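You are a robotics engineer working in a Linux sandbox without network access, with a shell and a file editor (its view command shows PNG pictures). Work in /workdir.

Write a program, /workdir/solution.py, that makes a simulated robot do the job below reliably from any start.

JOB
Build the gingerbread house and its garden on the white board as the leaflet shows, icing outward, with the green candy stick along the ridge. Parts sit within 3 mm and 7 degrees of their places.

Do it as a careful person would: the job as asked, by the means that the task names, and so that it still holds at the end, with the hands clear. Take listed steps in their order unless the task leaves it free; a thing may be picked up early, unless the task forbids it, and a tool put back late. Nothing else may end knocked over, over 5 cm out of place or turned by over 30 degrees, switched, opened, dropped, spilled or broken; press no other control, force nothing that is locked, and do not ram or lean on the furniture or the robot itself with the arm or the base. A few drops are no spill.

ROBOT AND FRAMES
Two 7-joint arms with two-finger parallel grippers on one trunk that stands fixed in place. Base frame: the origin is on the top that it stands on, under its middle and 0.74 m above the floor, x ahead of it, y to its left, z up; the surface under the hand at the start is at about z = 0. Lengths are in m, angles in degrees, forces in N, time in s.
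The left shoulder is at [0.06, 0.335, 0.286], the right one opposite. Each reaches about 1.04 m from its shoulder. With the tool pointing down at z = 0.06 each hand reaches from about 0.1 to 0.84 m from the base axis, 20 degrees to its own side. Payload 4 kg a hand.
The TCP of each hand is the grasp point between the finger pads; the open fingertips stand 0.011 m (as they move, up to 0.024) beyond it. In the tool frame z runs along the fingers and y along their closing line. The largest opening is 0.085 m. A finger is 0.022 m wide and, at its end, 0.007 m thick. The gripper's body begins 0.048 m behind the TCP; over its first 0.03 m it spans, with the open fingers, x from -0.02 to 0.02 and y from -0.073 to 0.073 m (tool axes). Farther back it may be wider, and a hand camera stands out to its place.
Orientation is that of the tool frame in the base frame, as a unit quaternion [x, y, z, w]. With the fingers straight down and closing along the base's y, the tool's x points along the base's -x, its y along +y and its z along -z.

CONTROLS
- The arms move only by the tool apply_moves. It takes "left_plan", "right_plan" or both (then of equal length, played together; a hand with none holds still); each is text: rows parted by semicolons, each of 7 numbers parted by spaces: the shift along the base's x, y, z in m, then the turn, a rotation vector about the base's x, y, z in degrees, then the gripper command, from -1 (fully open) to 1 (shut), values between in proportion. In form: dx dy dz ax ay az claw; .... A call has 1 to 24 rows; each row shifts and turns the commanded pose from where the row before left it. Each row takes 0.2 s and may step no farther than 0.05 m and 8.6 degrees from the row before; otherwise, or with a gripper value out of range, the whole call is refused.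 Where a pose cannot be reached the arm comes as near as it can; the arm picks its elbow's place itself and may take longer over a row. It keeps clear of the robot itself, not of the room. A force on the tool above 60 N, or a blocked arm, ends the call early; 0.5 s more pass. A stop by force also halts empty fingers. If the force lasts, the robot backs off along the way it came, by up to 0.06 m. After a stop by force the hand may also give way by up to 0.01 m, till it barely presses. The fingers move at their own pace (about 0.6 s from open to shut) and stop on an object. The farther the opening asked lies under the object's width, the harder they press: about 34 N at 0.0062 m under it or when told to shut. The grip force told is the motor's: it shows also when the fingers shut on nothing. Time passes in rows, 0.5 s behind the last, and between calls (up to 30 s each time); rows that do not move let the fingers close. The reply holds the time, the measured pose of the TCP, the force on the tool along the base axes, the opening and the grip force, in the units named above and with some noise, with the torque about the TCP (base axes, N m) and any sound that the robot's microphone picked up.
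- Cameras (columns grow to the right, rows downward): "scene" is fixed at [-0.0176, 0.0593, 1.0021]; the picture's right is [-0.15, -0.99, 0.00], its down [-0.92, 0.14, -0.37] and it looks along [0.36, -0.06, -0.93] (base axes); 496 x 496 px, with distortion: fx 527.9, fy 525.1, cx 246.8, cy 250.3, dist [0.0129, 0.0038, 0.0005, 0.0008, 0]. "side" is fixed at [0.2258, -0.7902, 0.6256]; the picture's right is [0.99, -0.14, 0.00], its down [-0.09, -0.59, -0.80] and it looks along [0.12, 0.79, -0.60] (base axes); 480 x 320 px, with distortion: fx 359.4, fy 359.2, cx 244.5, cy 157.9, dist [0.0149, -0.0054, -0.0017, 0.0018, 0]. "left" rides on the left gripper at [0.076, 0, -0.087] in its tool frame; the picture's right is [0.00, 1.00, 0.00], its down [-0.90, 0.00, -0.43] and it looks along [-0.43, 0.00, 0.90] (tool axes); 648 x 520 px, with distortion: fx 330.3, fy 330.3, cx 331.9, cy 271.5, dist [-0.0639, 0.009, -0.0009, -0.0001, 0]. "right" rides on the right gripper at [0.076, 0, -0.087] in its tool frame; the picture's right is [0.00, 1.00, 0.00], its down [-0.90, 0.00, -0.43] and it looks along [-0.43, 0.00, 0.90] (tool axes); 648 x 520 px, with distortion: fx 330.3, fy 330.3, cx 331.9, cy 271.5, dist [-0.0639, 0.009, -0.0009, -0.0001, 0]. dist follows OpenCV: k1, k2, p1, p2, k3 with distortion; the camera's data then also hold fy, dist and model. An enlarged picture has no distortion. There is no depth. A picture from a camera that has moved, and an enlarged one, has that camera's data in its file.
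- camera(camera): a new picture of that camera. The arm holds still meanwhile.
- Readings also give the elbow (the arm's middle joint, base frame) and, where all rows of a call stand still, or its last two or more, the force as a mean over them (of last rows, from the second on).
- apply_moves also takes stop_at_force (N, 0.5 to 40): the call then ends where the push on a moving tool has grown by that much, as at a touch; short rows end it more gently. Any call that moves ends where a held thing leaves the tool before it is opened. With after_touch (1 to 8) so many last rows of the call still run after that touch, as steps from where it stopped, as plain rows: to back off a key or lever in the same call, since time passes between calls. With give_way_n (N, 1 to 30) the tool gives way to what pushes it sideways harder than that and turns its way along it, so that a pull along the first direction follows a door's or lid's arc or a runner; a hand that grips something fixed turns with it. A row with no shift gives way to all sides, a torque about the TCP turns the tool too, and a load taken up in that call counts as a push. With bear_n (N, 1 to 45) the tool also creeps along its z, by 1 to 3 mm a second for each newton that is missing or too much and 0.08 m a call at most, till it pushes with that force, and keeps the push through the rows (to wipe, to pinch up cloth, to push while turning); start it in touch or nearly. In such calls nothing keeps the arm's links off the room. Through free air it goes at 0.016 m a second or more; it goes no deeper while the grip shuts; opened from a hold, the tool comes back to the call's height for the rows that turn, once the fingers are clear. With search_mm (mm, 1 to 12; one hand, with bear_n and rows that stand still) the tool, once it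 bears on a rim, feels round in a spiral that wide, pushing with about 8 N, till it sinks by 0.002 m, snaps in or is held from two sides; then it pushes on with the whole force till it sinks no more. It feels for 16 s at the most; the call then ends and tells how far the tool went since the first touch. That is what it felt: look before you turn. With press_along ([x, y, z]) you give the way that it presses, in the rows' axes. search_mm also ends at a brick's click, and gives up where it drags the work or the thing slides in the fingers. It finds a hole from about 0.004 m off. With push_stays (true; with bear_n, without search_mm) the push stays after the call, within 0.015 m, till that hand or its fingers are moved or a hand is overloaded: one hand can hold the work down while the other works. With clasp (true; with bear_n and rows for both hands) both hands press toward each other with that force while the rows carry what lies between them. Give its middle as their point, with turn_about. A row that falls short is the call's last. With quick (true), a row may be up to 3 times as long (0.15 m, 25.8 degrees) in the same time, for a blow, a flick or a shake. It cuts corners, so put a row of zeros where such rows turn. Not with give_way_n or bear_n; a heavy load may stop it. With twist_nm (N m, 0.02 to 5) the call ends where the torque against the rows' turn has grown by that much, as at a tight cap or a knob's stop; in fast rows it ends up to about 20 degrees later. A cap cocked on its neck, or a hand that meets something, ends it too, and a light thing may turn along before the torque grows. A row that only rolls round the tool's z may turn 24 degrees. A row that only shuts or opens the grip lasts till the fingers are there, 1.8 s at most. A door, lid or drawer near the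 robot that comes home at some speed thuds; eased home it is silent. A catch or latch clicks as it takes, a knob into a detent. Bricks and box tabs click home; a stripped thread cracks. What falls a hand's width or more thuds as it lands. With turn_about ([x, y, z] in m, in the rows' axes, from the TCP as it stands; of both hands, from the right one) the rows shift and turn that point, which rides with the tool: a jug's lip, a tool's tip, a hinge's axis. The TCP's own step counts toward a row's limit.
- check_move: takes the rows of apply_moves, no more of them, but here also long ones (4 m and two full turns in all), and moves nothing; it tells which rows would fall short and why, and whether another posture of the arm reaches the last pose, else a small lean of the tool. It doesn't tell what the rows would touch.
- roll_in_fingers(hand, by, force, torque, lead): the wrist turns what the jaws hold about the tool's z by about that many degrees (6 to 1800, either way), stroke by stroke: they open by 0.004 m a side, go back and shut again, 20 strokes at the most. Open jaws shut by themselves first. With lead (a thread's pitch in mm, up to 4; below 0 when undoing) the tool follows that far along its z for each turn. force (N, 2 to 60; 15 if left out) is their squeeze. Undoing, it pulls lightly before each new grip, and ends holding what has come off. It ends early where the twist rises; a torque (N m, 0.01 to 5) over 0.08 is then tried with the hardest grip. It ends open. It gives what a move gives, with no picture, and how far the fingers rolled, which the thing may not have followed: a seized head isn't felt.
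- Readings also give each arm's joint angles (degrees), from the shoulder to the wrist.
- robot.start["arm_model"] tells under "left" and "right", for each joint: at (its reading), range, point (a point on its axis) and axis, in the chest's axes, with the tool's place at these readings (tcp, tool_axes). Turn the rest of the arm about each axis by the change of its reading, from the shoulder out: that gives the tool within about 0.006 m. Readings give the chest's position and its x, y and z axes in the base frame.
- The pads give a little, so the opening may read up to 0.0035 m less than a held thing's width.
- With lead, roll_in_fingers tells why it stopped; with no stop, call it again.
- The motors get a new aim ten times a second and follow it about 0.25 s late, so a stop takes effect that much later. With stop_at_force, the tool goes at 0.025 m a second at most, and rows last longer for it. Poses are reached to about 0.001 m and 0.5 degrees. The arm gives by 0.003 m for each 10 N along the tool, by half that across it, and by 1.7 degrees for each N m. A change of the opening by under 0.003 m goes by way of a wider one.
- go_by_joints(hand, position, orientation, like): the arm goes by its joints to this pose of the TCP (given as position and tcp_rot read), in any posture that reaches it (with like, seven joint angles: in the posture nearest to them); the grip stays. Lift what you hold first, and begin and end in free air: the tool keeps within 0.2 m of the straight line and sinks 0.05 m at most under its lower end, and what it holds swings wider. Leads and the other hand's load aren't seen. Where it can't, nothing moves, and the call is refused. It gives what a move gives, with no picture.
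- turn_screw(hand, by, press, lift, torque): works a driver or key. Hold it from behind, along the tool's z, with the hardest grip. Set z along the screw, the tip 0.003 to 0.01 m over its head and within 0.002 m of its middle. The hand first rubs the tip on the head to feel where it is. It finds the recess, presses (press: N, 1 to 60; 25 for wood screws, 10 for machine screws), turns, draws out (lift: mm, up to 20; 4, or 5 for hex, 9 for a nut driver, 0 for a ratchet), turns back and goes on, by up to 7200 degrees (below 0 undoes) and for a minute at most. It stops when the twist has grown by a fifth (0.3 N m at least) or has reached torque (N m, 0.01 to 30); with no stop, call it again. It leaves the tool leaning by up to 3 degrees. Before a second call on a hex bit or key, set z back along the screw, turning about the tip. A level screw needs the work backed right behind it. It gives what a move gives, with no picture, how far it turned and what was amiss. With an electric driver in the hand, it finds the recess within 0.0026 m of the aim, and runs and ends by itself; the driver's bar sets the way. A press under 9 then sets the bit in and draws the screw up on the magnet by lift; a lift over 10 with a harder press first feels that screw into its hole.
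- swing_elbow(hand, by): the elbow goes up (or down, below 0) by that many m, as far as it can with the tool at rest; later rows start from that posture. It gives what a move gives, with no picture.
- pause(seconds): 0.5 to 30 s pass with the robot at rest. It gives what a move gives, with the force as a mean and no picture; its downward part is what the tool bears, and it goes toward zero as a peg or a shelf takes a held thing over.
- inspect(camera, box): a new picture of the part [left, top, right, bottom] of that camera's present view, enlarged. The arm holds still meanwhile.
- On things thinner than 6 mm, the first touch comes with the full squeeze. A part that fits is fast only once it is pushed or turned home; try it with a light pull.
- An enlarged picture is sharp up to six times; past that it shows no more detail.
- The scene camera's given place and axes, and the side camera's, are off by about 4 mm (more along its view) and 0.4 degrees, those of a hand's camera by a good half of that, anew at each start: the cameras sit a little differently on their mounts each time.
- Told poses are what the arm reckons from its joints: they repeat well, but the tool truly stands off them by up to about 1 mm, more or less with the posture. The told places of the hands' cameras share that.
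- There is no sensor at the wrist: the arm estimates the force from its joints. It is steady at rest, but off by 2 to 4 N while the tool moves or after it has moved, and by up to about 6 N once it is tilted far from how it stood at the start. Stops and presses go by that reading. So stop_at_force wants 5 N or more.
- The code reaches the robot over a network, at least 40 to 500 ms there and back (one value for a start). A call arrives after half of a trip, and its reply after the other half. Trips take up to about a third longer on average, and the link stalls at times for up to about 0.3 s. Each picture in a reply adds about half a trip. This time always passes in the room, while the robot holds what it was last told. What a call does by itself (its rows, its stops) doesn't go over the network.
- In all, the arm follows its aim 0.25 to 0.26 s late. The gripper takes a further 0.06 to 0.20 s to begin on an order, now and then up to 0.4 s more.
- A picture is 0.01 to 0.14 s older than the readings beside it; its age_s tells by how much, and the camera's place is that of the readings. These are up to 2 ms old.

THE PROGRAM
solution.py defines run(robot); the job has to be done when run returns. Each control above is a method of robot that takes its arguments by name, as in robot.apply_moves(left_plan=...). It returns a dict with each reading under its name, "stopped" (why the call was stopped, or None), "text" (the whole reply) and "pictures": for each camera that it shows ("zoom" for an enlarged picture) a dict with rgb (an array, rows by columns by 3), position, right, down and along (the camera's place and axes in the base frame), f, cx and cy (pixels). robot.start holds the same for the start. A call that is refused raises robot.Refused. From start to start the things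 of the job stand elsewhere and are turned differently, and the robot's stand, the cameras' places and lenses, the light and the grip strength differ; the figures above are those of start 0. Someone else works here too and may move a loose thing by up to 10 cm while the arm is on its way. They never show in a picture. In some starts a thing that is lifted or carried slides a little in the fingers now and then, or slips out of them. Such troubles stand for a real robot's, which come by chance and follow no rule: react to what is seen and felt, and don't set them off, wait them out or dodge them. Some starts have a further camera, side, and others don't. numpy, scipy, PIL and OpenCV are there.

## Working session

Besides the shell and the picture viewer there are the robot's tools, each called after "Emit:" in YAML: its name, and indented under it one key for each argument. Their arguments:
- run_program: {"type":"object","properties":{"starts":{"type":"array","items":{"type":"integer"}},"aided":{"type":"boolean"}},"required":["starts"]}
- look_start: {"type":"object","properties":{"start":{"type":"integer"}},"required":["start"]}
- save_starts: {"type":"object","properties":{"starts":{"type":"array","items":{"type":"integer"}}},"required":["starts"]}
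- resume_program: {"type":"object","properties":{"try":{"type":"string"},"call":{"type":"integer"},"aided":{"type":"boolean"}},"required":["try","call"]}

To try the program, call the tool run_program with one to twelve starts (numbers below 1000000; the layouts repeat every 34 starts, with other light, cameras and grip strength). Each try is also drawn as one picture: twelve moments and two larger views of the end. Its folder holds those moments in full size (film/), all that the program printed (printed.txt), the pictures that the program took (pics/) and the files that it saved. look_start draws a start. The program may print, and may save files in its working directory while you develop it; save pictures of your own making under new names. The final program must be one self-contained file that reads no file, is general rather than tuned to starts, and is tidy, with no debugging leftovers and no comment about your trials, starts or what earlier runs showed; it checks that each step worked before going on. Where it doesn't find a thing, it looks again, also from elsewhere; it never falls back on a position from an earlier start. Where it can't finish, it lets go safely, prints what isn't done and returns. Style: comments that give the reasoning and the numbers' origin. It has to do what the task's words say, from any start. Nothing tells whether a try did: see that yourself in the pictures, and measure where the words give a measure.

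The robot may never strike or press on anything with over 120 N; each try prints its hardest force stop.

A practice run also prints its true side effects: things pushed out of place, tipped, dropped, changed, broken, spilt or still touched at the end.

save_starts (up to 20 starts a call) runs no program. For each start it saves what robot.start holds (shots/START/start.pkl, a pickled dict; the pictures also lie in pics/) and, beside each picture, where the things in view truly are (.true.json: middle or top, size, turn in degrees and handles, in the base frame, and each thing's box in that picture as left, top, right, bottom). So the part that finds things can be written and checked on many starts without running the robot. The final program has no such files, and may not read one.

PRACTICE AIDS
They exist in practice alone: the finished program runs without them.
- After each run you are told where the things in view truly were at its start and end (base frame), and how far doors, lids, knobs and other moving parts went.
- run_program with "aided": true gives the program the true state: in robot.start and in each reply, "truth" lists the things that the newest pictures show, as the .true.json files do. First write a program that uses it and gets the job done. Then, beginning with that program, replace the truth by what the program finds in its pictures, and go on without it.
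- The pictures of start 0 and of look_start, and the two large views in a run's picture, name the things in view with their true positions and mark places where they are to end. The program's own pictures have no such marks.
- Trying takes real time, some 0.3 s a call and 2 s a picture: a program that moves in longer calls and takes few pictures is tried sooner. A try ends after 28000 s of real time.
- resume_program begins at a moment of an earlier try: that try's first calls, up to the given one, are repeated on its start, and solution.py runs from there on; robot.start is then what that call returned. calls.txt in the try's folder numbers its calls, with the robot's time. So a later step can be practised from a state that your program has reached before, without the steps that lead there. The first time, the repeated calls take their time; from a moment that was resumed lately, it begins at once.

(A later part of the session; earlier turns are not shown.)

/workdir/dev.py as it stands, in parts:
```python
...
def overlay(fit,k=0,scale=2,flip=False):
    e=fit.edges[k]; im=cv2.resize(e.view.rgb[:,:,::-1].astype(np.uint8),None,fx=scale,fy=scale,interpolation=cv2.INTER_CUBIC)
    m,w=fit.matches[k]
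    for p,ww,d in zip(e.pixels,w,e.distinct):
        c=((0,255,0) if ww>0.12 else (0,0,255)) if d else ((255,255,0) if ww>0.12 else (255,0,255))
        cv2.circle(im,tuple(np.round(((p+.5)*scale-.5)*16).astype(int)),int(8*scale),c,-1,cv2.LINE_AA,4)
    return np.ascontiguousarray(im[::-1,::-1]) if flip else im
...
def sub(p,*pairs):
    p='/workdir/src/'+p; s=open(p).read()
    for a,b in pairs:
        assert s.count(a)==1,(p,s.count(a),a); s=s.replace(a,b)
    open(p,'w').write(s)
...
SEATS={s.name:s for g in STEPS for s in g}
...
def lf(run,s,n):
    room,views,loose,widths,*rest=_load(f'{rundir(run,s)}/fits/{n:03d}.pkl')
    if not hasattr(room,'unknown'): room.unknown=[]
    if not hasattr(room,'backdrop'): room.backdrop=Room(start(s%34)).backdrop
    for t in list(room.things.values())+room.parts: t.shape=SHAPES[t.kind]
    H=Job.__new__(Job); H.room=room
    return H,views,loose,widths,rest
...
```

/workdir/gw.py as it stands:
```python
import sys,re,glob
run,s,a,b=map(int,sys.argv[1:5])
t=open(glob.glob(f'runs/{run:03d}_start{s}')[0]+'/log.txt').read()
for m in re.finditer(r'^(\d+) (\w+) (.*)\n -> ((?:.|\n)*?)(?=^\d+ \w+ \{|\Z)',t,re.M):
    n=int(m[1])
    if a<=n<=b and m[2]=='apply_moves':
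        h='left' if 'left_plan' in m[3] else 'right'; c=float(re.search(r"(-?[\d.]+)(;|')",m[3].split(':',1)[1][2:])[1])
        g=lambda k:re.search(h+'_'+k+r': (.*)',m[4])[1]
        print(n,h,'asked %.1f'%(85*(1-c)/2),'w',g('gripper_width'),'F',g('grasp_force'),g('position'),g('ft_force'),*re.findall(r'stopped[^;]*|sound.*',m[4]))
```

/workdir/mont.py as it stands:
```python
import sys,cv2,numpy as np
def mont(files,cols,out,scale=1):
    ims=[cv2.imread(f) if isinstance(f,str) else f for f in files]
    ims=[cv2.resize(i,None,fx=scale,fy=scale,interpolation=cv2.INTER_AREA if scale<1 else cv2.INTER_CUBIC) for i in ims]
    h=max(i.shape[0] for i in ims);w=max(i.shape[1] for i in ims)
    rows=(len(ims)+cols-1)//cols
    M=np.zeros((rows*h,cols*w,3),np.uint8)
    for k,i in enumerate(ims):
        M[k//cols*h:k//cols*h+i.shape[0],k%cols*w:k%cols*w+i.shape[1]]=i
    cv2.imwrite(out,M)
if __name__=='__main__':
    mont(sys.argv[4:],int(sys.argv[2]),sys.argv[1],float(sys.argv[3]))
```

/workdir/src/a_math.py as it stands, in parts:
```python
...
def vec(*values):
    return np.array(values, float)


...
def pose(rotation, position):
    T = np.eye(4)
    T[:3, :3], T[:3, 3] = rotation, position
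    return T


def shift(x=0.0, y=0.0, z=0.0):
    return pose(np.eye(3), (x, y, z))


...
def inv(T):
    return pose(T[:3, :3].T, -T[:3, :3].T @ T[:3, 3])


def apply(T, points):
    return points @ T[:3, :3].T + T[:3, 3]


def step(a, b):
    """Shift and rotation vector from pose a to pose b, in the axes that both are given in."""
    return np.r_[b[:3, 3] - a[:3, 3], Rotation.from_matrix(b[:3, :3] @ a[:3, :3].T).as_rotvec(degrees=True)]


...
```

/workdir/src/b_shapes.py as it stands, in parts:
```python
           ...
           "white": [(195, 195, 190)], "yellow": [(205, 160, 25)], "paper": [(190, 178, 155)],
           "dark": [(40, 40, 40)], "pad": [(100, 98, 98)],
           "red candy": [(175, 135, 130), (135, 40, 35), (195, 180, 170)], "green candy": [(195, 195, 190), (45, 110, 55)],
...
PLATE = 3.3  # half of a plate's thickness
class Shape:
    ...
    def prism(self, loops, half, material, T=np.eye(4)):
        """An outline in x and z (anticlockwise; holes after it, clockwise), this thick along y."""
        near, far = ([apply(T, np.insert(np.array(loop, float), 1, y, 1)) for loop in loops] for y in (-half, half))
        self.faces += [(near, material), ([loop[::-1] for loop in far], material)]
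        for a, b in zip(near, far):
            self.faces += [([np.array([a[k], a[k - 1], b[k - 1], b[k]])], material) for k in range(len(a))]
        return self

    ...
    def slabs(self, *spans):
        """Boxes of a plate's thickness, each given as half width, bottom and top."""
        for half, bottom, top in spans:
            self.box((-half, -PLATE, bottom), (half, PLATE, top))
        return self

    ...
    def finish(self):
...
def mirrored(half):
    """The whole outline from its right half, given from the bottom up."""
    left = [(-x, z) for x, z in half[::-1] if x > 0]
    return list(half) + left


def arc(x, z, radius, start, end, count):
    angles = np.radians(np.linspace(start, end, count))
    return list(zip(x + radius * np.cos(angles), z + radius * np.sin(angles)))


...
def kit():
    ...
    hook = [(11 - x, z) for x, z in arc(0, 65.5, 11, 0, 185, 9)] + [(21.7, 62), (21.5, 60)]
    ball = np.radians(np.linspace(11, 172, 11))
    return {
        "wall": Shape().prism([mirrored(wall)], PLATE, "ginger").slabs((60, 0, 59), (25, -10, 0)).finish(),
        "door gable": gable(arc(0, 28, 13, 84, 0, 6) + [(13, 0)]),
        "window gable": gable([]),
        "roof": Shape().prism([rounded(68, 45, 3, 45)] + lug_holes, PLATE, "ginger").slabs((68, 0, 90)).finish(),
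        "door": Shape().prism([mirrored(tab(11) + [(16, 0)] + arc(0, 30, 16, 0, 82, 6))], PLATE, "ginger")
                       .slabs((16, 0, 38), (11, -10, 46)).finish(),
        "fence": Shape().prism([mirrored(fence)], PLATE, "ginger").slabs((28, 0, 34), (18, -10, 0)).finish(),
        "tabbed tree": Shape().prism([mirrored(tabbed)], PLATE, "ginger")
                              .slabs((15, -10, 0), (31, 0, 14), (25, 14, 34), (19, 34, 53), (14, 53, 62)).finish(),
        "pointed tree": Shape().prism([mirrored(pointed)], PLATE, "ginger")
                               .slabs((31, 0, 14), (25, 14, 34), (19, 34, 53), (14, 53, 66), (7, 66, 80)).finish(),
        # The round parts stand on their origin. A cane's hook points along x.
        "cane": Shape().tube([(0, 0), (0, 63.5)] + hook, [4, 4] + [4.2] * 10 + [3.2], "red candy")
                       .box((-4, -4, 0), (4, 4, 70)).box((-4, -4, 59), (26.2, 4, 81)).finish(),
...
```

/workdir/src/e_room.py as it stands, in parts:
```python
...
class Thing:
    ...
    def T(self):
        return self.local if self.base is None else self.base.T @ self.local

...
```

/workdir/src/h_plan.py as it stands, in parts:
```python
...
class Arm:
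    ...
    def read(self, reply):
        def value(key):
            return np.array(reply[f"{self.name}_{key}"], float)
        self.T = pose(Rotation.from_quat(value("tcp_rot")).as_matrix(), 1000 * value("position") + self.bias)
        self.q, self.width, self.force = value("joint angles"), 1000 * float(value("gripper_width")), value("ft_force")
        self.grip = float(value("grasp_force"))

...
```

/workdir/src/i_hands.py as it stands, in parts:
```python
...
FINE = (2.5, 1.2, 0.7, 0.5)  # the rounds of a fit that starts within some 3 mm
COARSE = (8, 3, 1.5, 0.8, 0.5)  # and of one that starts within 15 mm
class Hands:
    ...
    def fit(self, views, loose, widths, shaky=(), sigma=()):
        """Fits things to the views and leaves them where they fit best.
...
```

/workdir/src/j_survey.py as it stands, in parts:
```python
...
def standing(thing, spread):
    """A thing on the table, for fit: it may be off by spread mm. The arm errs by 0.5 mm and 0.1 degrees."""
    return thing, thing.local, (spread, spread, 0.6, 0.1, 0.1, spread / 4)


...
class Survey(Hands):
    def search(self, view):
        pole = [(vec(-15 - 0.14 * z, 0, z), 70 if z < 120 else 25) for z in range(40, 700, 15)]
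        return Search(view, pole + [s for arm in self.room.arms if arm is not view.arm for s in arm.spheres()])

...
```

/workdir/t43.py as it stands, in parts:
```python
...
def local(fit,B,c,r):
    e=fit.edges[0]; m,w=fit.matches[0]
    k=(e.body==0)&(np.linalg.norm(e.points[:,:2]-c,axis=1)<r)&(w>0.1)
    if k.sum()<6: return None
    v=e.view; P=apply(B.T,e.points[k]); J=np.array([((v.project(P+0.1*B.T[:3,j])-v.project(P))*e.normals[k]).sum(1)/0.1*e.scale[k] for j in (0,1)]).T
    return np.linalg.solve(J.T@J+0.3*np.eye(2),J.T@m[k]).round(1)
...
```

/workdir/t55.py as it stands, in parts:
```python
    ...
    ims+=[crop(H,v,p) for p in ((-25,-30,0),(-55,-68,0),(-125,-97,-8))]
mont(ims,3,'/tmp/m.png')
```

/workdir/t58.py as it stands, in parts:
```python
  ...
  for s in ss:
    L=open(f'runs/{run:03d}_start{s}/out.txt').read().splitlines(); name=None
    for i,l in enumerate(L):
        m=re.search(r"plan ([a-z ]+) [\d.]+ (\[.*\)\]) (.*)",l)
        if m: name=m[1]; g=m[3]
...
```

```bash
cd /workdir && export OMP_NUM_THREADS=1 && python - <<'E'
from dev import sub
sub('b_shapes.py',('''"dark": [(40, 40, 40)],''','''"red": [(145, 28, 28)], "dark": [(40, 40, 40)],'''),
('''                       .slabs((16, 0, 38), (11, -10, 46)).finish(),''','''                       .prism([mirrored([(13.1, 2)] + arc(0, 30, 13.1, 0, 82, 6))], 0.1, "red", shift(y=-PLATE - 0.1))
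                       .slabs((16, 0, 38), (11, -10, 46)).finish(),'''))
E
cat > t59.py <<'E'
from dev import *
import builtins,re
P=builtins.print
def quiet(*a,**k): pass
print=quiet
ims=[]
for run,ss in ((30,[102]+list(range(108,117))),):
  for s in ss:
    L=open(f'runs/{run:03d}_start{s}/out.txt').read().splitlines(); name=None
    for i,l in enumerate(L):
        m=re.search(r"plan ([a-z ]+) [\d.]+ (\[.*\)\]) (.*)",l)
        if m: name=m[1]
        if name=='door' and ' held' in l:
            n=int(re.search(r' f(\d+)',l)[1])
            H,views,loose,widths,rest=lf(run,s,n); v=views[0]; part=loose[0][0]; b=H.room.things['board']
            if part.base.held_width<20: continue
            before=part.local; T0=part.T; out=[]
            for h in (0,5,10):
                part.local=before@shift(z=h)
                f=H.fit(views,[(part,part.local@shift(z=18),(.2,.6,3,3,.5,1))],FINE)
                d=inv(T0)@part.T
                out.append('%s %4.1f %.2f/%d'%((apply(d,vec(0,0,-10))-(0,0,-10)).round(1),step(np.eye(4),d)[3],*f.of[part]))
                if h==0: im=overlay(f,0,2.5)[330:830,640:1020].copy()
            cv2.putText(im,f'{s} {n}',(5,25),0,.9,(0,255,255),2); ims.append(im)
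            P(s,n,'post' if ' in ' in L[i-1] else 'pre ',*out,(v.T[:3,2]@T0[:3,:3]).round(1)[1],sep=' | ')
mont(ims[:21],7,'/tmp/m.png',.55)
E
python t59.py
```

```text
102 | 43 | pre  | [ 0. -0. -0.]  0.0 0.00/0 | [ 0. -0.  5.]  0.0 0.00/0 | [ 0. -0. 10.]  0.0 0.00/0 | -0.2
102 | 44 | post | [-0. -0. -0.]  0.0 0.00/0 | [ 0. -0.  5.]  0.0 0.00/0 | [-0. -0. 10.]  0.0 0.00/0 | -0.2
108 | 50 | pre  | [ 0.   0.7 -0.2]  0.7 1.00/214 | [ 0.   0.7 -0.2]  0.8 1.00/216 | [-0.   4.1  9. ]  8.3 0.71/209 | 0.7
108 | 51 | post | [0.  0.6 1.4]  1.0 1.00/194 | [0.  0.6 1.6]  1.1 1.00/194 | [-0.  -2.6 11.4] -5.0 0.82/219 | 0.7
109 | 75 | pre  | [ 0.1  0.8 -0.1]  0.6 1.00/209 | [ 0.1  0.8 -0.1]  0.7 1.00/209 | [ 0.1 -0.7 13.2] -1.5 0.49/149 | 0.8
109 | 76 | post | [0.  1.2 0.2]  3.1 0.59/178 | [-0.   4.2 10.5]  9.7 1.00/209 | [-0.   4.2 10.5]  9.7 1.00/212 | 0.8
110 | 43 | pre  | [0.  0.6 1. ] -0.2 0.96/251 | [0.  0.5 1.3] -0.1 0.96/254 | [ 0.1  1.1 11.6]  1.8 0.65/244 | 0.4
110 | 44 | post | [0.1 0.5 1.3] -0.3 0.98/221 | [0.1 0.3 1.7] -0.1 0.96/218 | [ 0.1  1.1 12. ]  2.0 0.67/245 | 0.4
110 | 51 | pre  | [ 0.1 -1.2  1.2] -2.3 0.38/204 | [ 0.1 -1.   1.4] -1.7 0.37/204 | [ 0.   0.5 15.9]  0.8 0.42/168 | 0.6
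111 | 49 | pre  | [ 0.2 -0.2 -0.1] -0.7 0.98/205 | [ 0.2 -0.2  0. ] -0.6 0.98/207 | [0.1 3.9 8.8]  8.1 0.81/207 | 0.7
111 | 55 | pre  | [0.3 0.4 0.4] -0.0 0.99/282 | [0.3 0.3 0.5]  0.1 0.99/282 | [-0.   4.8  8.9] 10.1 0.67/278 | 0.7
111 | 56 | post | [ 0.2 -0.8  0.6] -2.3 0.97/259 | [ 0.2 -0.7  0.7] -1.9 0.97/257 | [-0.1  1.7  7.6]  4.2 0.72/259 | 0.7
111 | 63 | pre  | [-0.2 -0.9 -1. ] -1.8 0.55/212 | [-0.1 -4.4  1.3] -8.1 0.56/199 | [-0.1 -0.3 15.1] -0.6 0.38/183 | 0.8
111 | 64 | post | [0.1 0.4 2.3]  1.4 1.00/209 | [0.1 0.4 2.3]  1.5 1.00/209 | [ 0.  -1.1 11.2] -1.5 0.79/214 | 0.8
112 | 43 | pre  | [0.  0.5 0.9]  0.4 0.97/206 | [0.  0.5 1. ]  0.4 0.97/207 | [0.  4.3 9.6]  8.5 0.67/192 | 0.6
112 | 49 | pre  | [ 0.3  0.6 -0.3]  0.2 0.97/280 | [ 0.3  0.5 -0.2]  0.3 0.97/282 | [-0.1  4.2  8.5]  8.3 0.63/265 | 0.6
112 | 55 | pre  | [0.3 0.7 0.6]  0.8 1.00/207 | [0.3 0.7 0.7]  0.9 1.00/208 | [0.2 4.5 9.3]  9.0 0.68/205 | 0.6
112 | 61 | pre  | [-0.1  1.2  0.7]  1.5 0.97/207 | [-0.1  1.2  0.8]  1.6 0.98/205 | [0.2 4.8 9.3]  9.5 0.68/203 | 0.7
112 | 67 | pre  | [-0.1  1.2  0.6]  1.4 1.00/205 | [-0.1  1.2  0.7]  1.5 1.00/203 | [0.1 4.8 9.5]  9.5 0.74/197 | 0.7
112 | 68 | post | [-0.   0.7  1.7]  0.5 0.99/189 | [-0.   0.6  1.8]  0.6 0.99/189 | [ 0.1 -3.3 12.5] -7.0 0.65/196 | 0.7
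113 | 55 | pre  | [ 0.  -4.7 -0. ] -9.4 0.74/209 | [0.  2.7 5. ]  5.2 0.58/209 | [0.  0.7 6.7]  1.2 0.57/208 | 0.7
113 | 61 | pre  | [-0.4  0.7  0.9]  0.8 1.00/214 | [-0.4  0.7  1. ]  0.9 1.00/212 | [-0.2  4.7  9.3]  9.3 0.63/202 | 0.6
113 | 62 | post | [-0.2 -0.2  1.2] -1.2 0.99/212 | [-0.2 -0.3  1.3] -1.1 0.99/214 | [-0.1 -3.  10.9] -6.1 0.69/245 | 0.6
114 | 50 | pre  | [0.2 0.2 0.3]  0.7 0.98/220 | [0.2 0.2 0.4]  0.8 0.98/220 | [0.  4.6 8.8]  9.8 0.73/216 | 0.7
114 | 56 | pre  | [-0.1 -0.1  0.3] -1.4 0.91/286 | [-0.1 -0.2  0.4] -1.2 0.92/284 | [0.2 4.2 8.6]  7.8 0.63/283 | 0.6
114 | 57 | post | [0.1 5.1 1.5] 10.2 0.78/228 | [ 0.1 -1.3  4. ] -3.6 0.86/263 | [ 0.1 -1.3  4.1] -3.4 0.84/265 | 0.6
114 | 63 | pre  | [ 0.1 -0.1 -2.4]  0.0 0.99/211 | [0.1 3.9 6.3]  8.0 0.80/214 | [ 0.1 -4.4 13. ] -8.3 0.55/187 | 0.7
115 | 50 | pre  | [-0.  0. -0.]  0.0 0.00/0 | [-0.  0.  5.]  0.0 0.00/0 | [-0.  -0.4  8.5] -1.2 0.33/19 | -0.2
115 | 51 | post | [ 0.  0. -0.]  0.0 0.00/0 | [0. 0. 5.]  0.0 0.00/0 | [ 0.  0. 10.]  0.0 0.00/0 | -0.2
116 | 50 | pre  | [0.1 0.6 0.8]  0.6 1.00/211 | [0.1 0.5 0.9]  0.7 1.00/211 | [-0.  4. 10.]  8.3 0.75/199 | 0.7
116 | 56 | pre  | [-0.4  0.4  0.2] -0.1 0.99/280 | [-0.4  0.4  0.3]  0.0 0.99/282 | [0.  4.4 9. ]  9.1 0.69/257 | 0.6
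116 | 57 | post | [-0.2  1.   0.7]  1.0 0.96/239 | [-0.2  0.9  0.8]  1.1 0.96/239 | [-0.   4.5  9.5]  9.4 0.66/262 | 0.6
116 | 63 | pre  | [ 0.  -0.   0.9] -0.2 1.00/198 | [ 0.  -0.1  1. ] -0.1 1.00/198 | [0.  3.8 9.8]  8.0 0.73/203 | 0.7
116 | 69 | pre  | [0.2 0.1 0.2] -1.0 0.97/281 | [0.2 0.1 0.3] -0.9 0.96/284 | [0.3 4.  9. ]  8.0 0.67/264 | 0.6
116 | 75 | pre  | [ 0.2  0.5 -0. ] -0.0 0.98/282 | [0.2 0.4 0. ]  0.1 0.98/281 | [-0.1  4.2  8.7]  8.9 0.65/269 | 0.7
116 | 81 | pre  | [ 0.2  0.5 -0. ]  0.1 1.00/281 | [-0.2 -4.1  4.5] -7.6 0.66/307 | [-0.1  4.3  8.8]  9.0 0.65/266 | 0.7
116 | 82 | post | [-0.   0.7  0.1]  0.3 0.96/244 | [-0.1 -5.4  4.5] -10.0 0.68/276 | [-0.1  2.2  7.6]  4.9 0.66/256 | 0.7
116 | 88 | pre  | [ 0.   0.8 -0. ] -0.5 1.00/192 | [0.  0.8 0. ] -0.4 1.00/193 | [0.1 4.7 8.9]  8.5 0.66/203 | 0.7
116 | 89 | post | [-0.   1.1  0.5]  0.2 1.00/187 | [-0.   1.   0.6]  0.3 1.00/185 | [-0.  -3.3 12.2] -6.7 0.72/192 | 0.7
```

View /tmp/m.png

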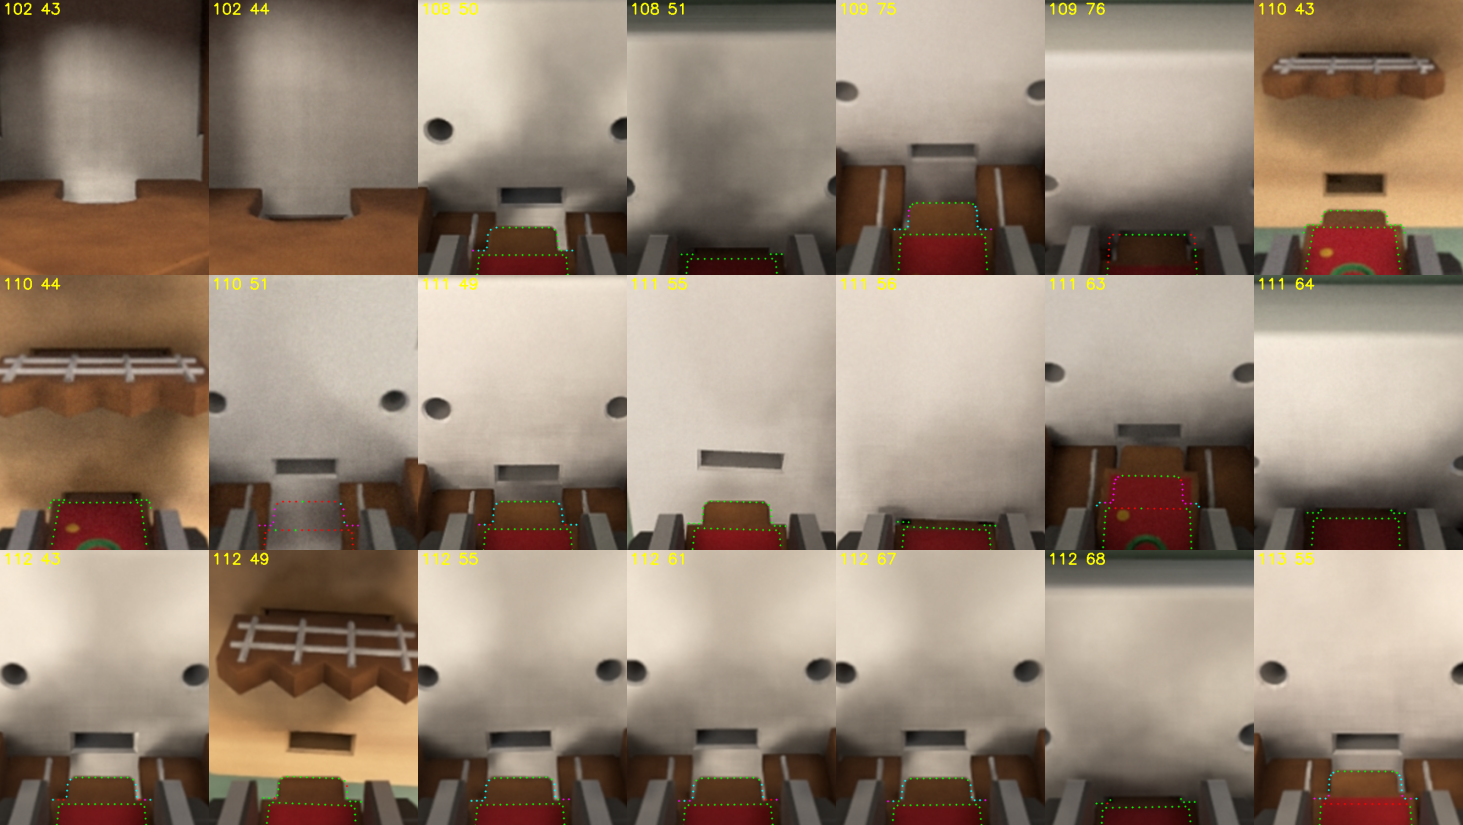

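```bash
cd /workdir && export OMP_NUM_THREADS=1 && ls -d runs/031*; python gw.py 30 110 128 150 | cut -c1-60 | head -14; for d in runs/031_start*; do s=${d##*start}; python gw.py 31 $s 0 5000 | awk -v s=$s '{l[NR]=$1" "$4" w "$6" F "$8; f[NR]=$8; a[NR]=$4; w[NR]=$6*1000} END{for(i=2;i<NR;i++) if(a[i]>25&&a[i]<33&&(f[i]>8||w[i]>33.5)) print s": "l[i-1]" | "l[i]" | "l[i+1]" | "l[i+2]}'; done | head -20
```

```text
runs/031_start102
runs/031_start110
runs/031_start111
runs/031_start114
128 left asked 43.0 w 0.0432 F 0.1 [0.2775, -0.3134, 0.0609]
129 left asked 30.6 w 0.0313 F 3.1 [0.278, -0.314, 0.0616] [
130 left asked 30.6 w 0.0313 F 2.6 [0.2774, -0.3143, 0.0947]
132 left asked 30.6 w 0.0313 F 2.9 [0.2774, -0.3109, 0.1358]
133 left asked 30.6 w 0.0313 F 2.1 [0.2771, -0.3137, 0.0978]
135 left asked 30.6 w 0.0313 F 2.2 [0.2776, -0.3152, 0.0828]
136 left asked 30.6 w 0.0313 F 2.6 [0.2768, -0.3136, 0.0792]
137 left asked 30.6 w 0.0313 F 2.6 [0.2775, -0.3136, 0.0736]
138 left asked 30.6 w 0.0313 F 2.9 [0.2775, -0.3136, 0.061] 
140 left asked 38.0 w 0.038 F 0.0 [0.2778, -0.3135, 0.0612] 
141 left asked 38.0 w 0.038 F 0.0 [0.2777, -0.3134, 0.122] [
144 left asked 38.0 w 0.038 F 0.1 [0.3027, -0.3066, 0.1093] 
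145 left asked 43.0 w 0.0432 F 0.1 [0.303, -0.3065, 0.109] [
147 left asked 43.0 w 0.0432 F 0.0 [0.2912, -0.3099, 0.0561]
102: 55 37.0 w 0.0374 F 0.1 | 56 30.0 w 0.03 F 28.6 | 58 42.2 w 0.0422 F 0.0 | 59 42.2 w 0.0422 F 0.0
111: 49 52.0 w 0.0525 F 0.2 | 50 30.0 w 0.0307 F 8.4 | 52 37.0 w 0.0368 F 0.0 | 53 37.0 w 0.0368 F 0.0
```

```bash
cd /workdir && export OMP_NUM_THREADS=1 && cat > t60.py <<'E'
from dev import *
import builtins,re
P=builtins.print
def quiet(*a,**k): pass
print=quiet
for s in [102,108,111,112,113,115,116]:
    L=open(f'runs/030_start{s}/out.txt').read().splitlines(); name=None; k=-1
    for i,l in enumerate(L):
        m=re.search(r"plan ([a-z ]+) [\d.]+ (\[.*\)\]) (.*)",l)
        if m: name=m[1]
        if name and 'roof' in name and re.search(r'f\d+  in ',l):
            k+=1; n=int(re.search(r' f(\d+)',l)[1])+1
            H,views,loose,widths,rest=lf(30,s,n); v=views[0]; part=loose[0][0]; b=H.room.things['board']; seat=SEATS[name]
            H.fit(views,[standing(b,3)],COARSE); out=[]
            def gap(): return (apply(seat.releases[k]@seat.poses[0],vec(0,0,36.7))-apply(inv(b.T)@part.T,vec(0,0,36.7)))@seat.way
            out.append(gap())
            f=H.fit(views,[(part,pose(part.local[:3,:3],(0,0,15)),(1,.3,1,2,1,1))],FINE); out.append(gap())
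            P(s,name,k,l.split('in ')[1].split()[0],np.round(out,1),f.x.round(1),np.round(f.of[part],2))
E
python t60.py
```

```text
102 left roof 0 0.8 [-0.2 -0.1] [ 0.9  0.1 -0.3 -0.2 -0.4  0.2] [ 1.   96.98]
102 right roof 1 0.1 [0.2 0.6] [ 1.1  0.1 -0.1 -0.8 -0.3 -0.1] [  1.   141.94]
108 right roof 0 0.7 [0.4 0.3] [-0.8 -0.  -0.1  0.2 -0.1 -0.1] [ 1.  98.8]
108 left roof 1 -0.3 [-0.6 -0. ] [-1.   0.1 -0.1 -1.   0.5  0. ] [  1.   147.35]
111 left roof 0 0.2 [-0.3  0.2] [ 0.3 -0.2  0.2 -0.4  0.3  0. ] [  1.   104.91]
111 right roof 1 -0.4 [-0.5  0.5] [ 0.7 -0.1 -0.2 -1.3 -0.  -0. ] [  1.   145.87]
112 left roof 0 0.4 [-0.4 -0.2] [ 0.1  0.  -0.3 -0.3  0.2  0.1] [  1.   123.05]
112 right roof 1 0.0 [-0.2  0.2] [-1.2  0.1 -0.3 -0.8  0.5  0.1] [  1.   137.89]
113 left roof 0 -0.2 [-0.4 -0.4] [ 0.5  0.   0.  -0.   0.3  0.3] [  1.   103.21]
113 right roof 1 -0.4 [-1.1 -0.1] [-1.   0.1  0.  -1.6  0.  -0.1] [  1.   187.16]
115 left roof 0 1.3 [0.7 0.6] [ 0.1  0.1 -0.1  0.1 -0.5  0.1] [  1.  144.8]
115 right roof 1 -0.8 [-1.1 -0.3] [ 1.   0.  -0.5 -1.4 -0.   0.1] [  1.   172.83]
116 right roof 0 0.9 [0.6 0.4] [-0.5 -0.1 -0.6  0.4  0.1 -0.2] [  1.   130.76]
116 left roof 1 1.2 [3. 4.] [ 0.8 -0.  -0.6 -1.6 -0.2  0.2] [  1.   177.06]
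```

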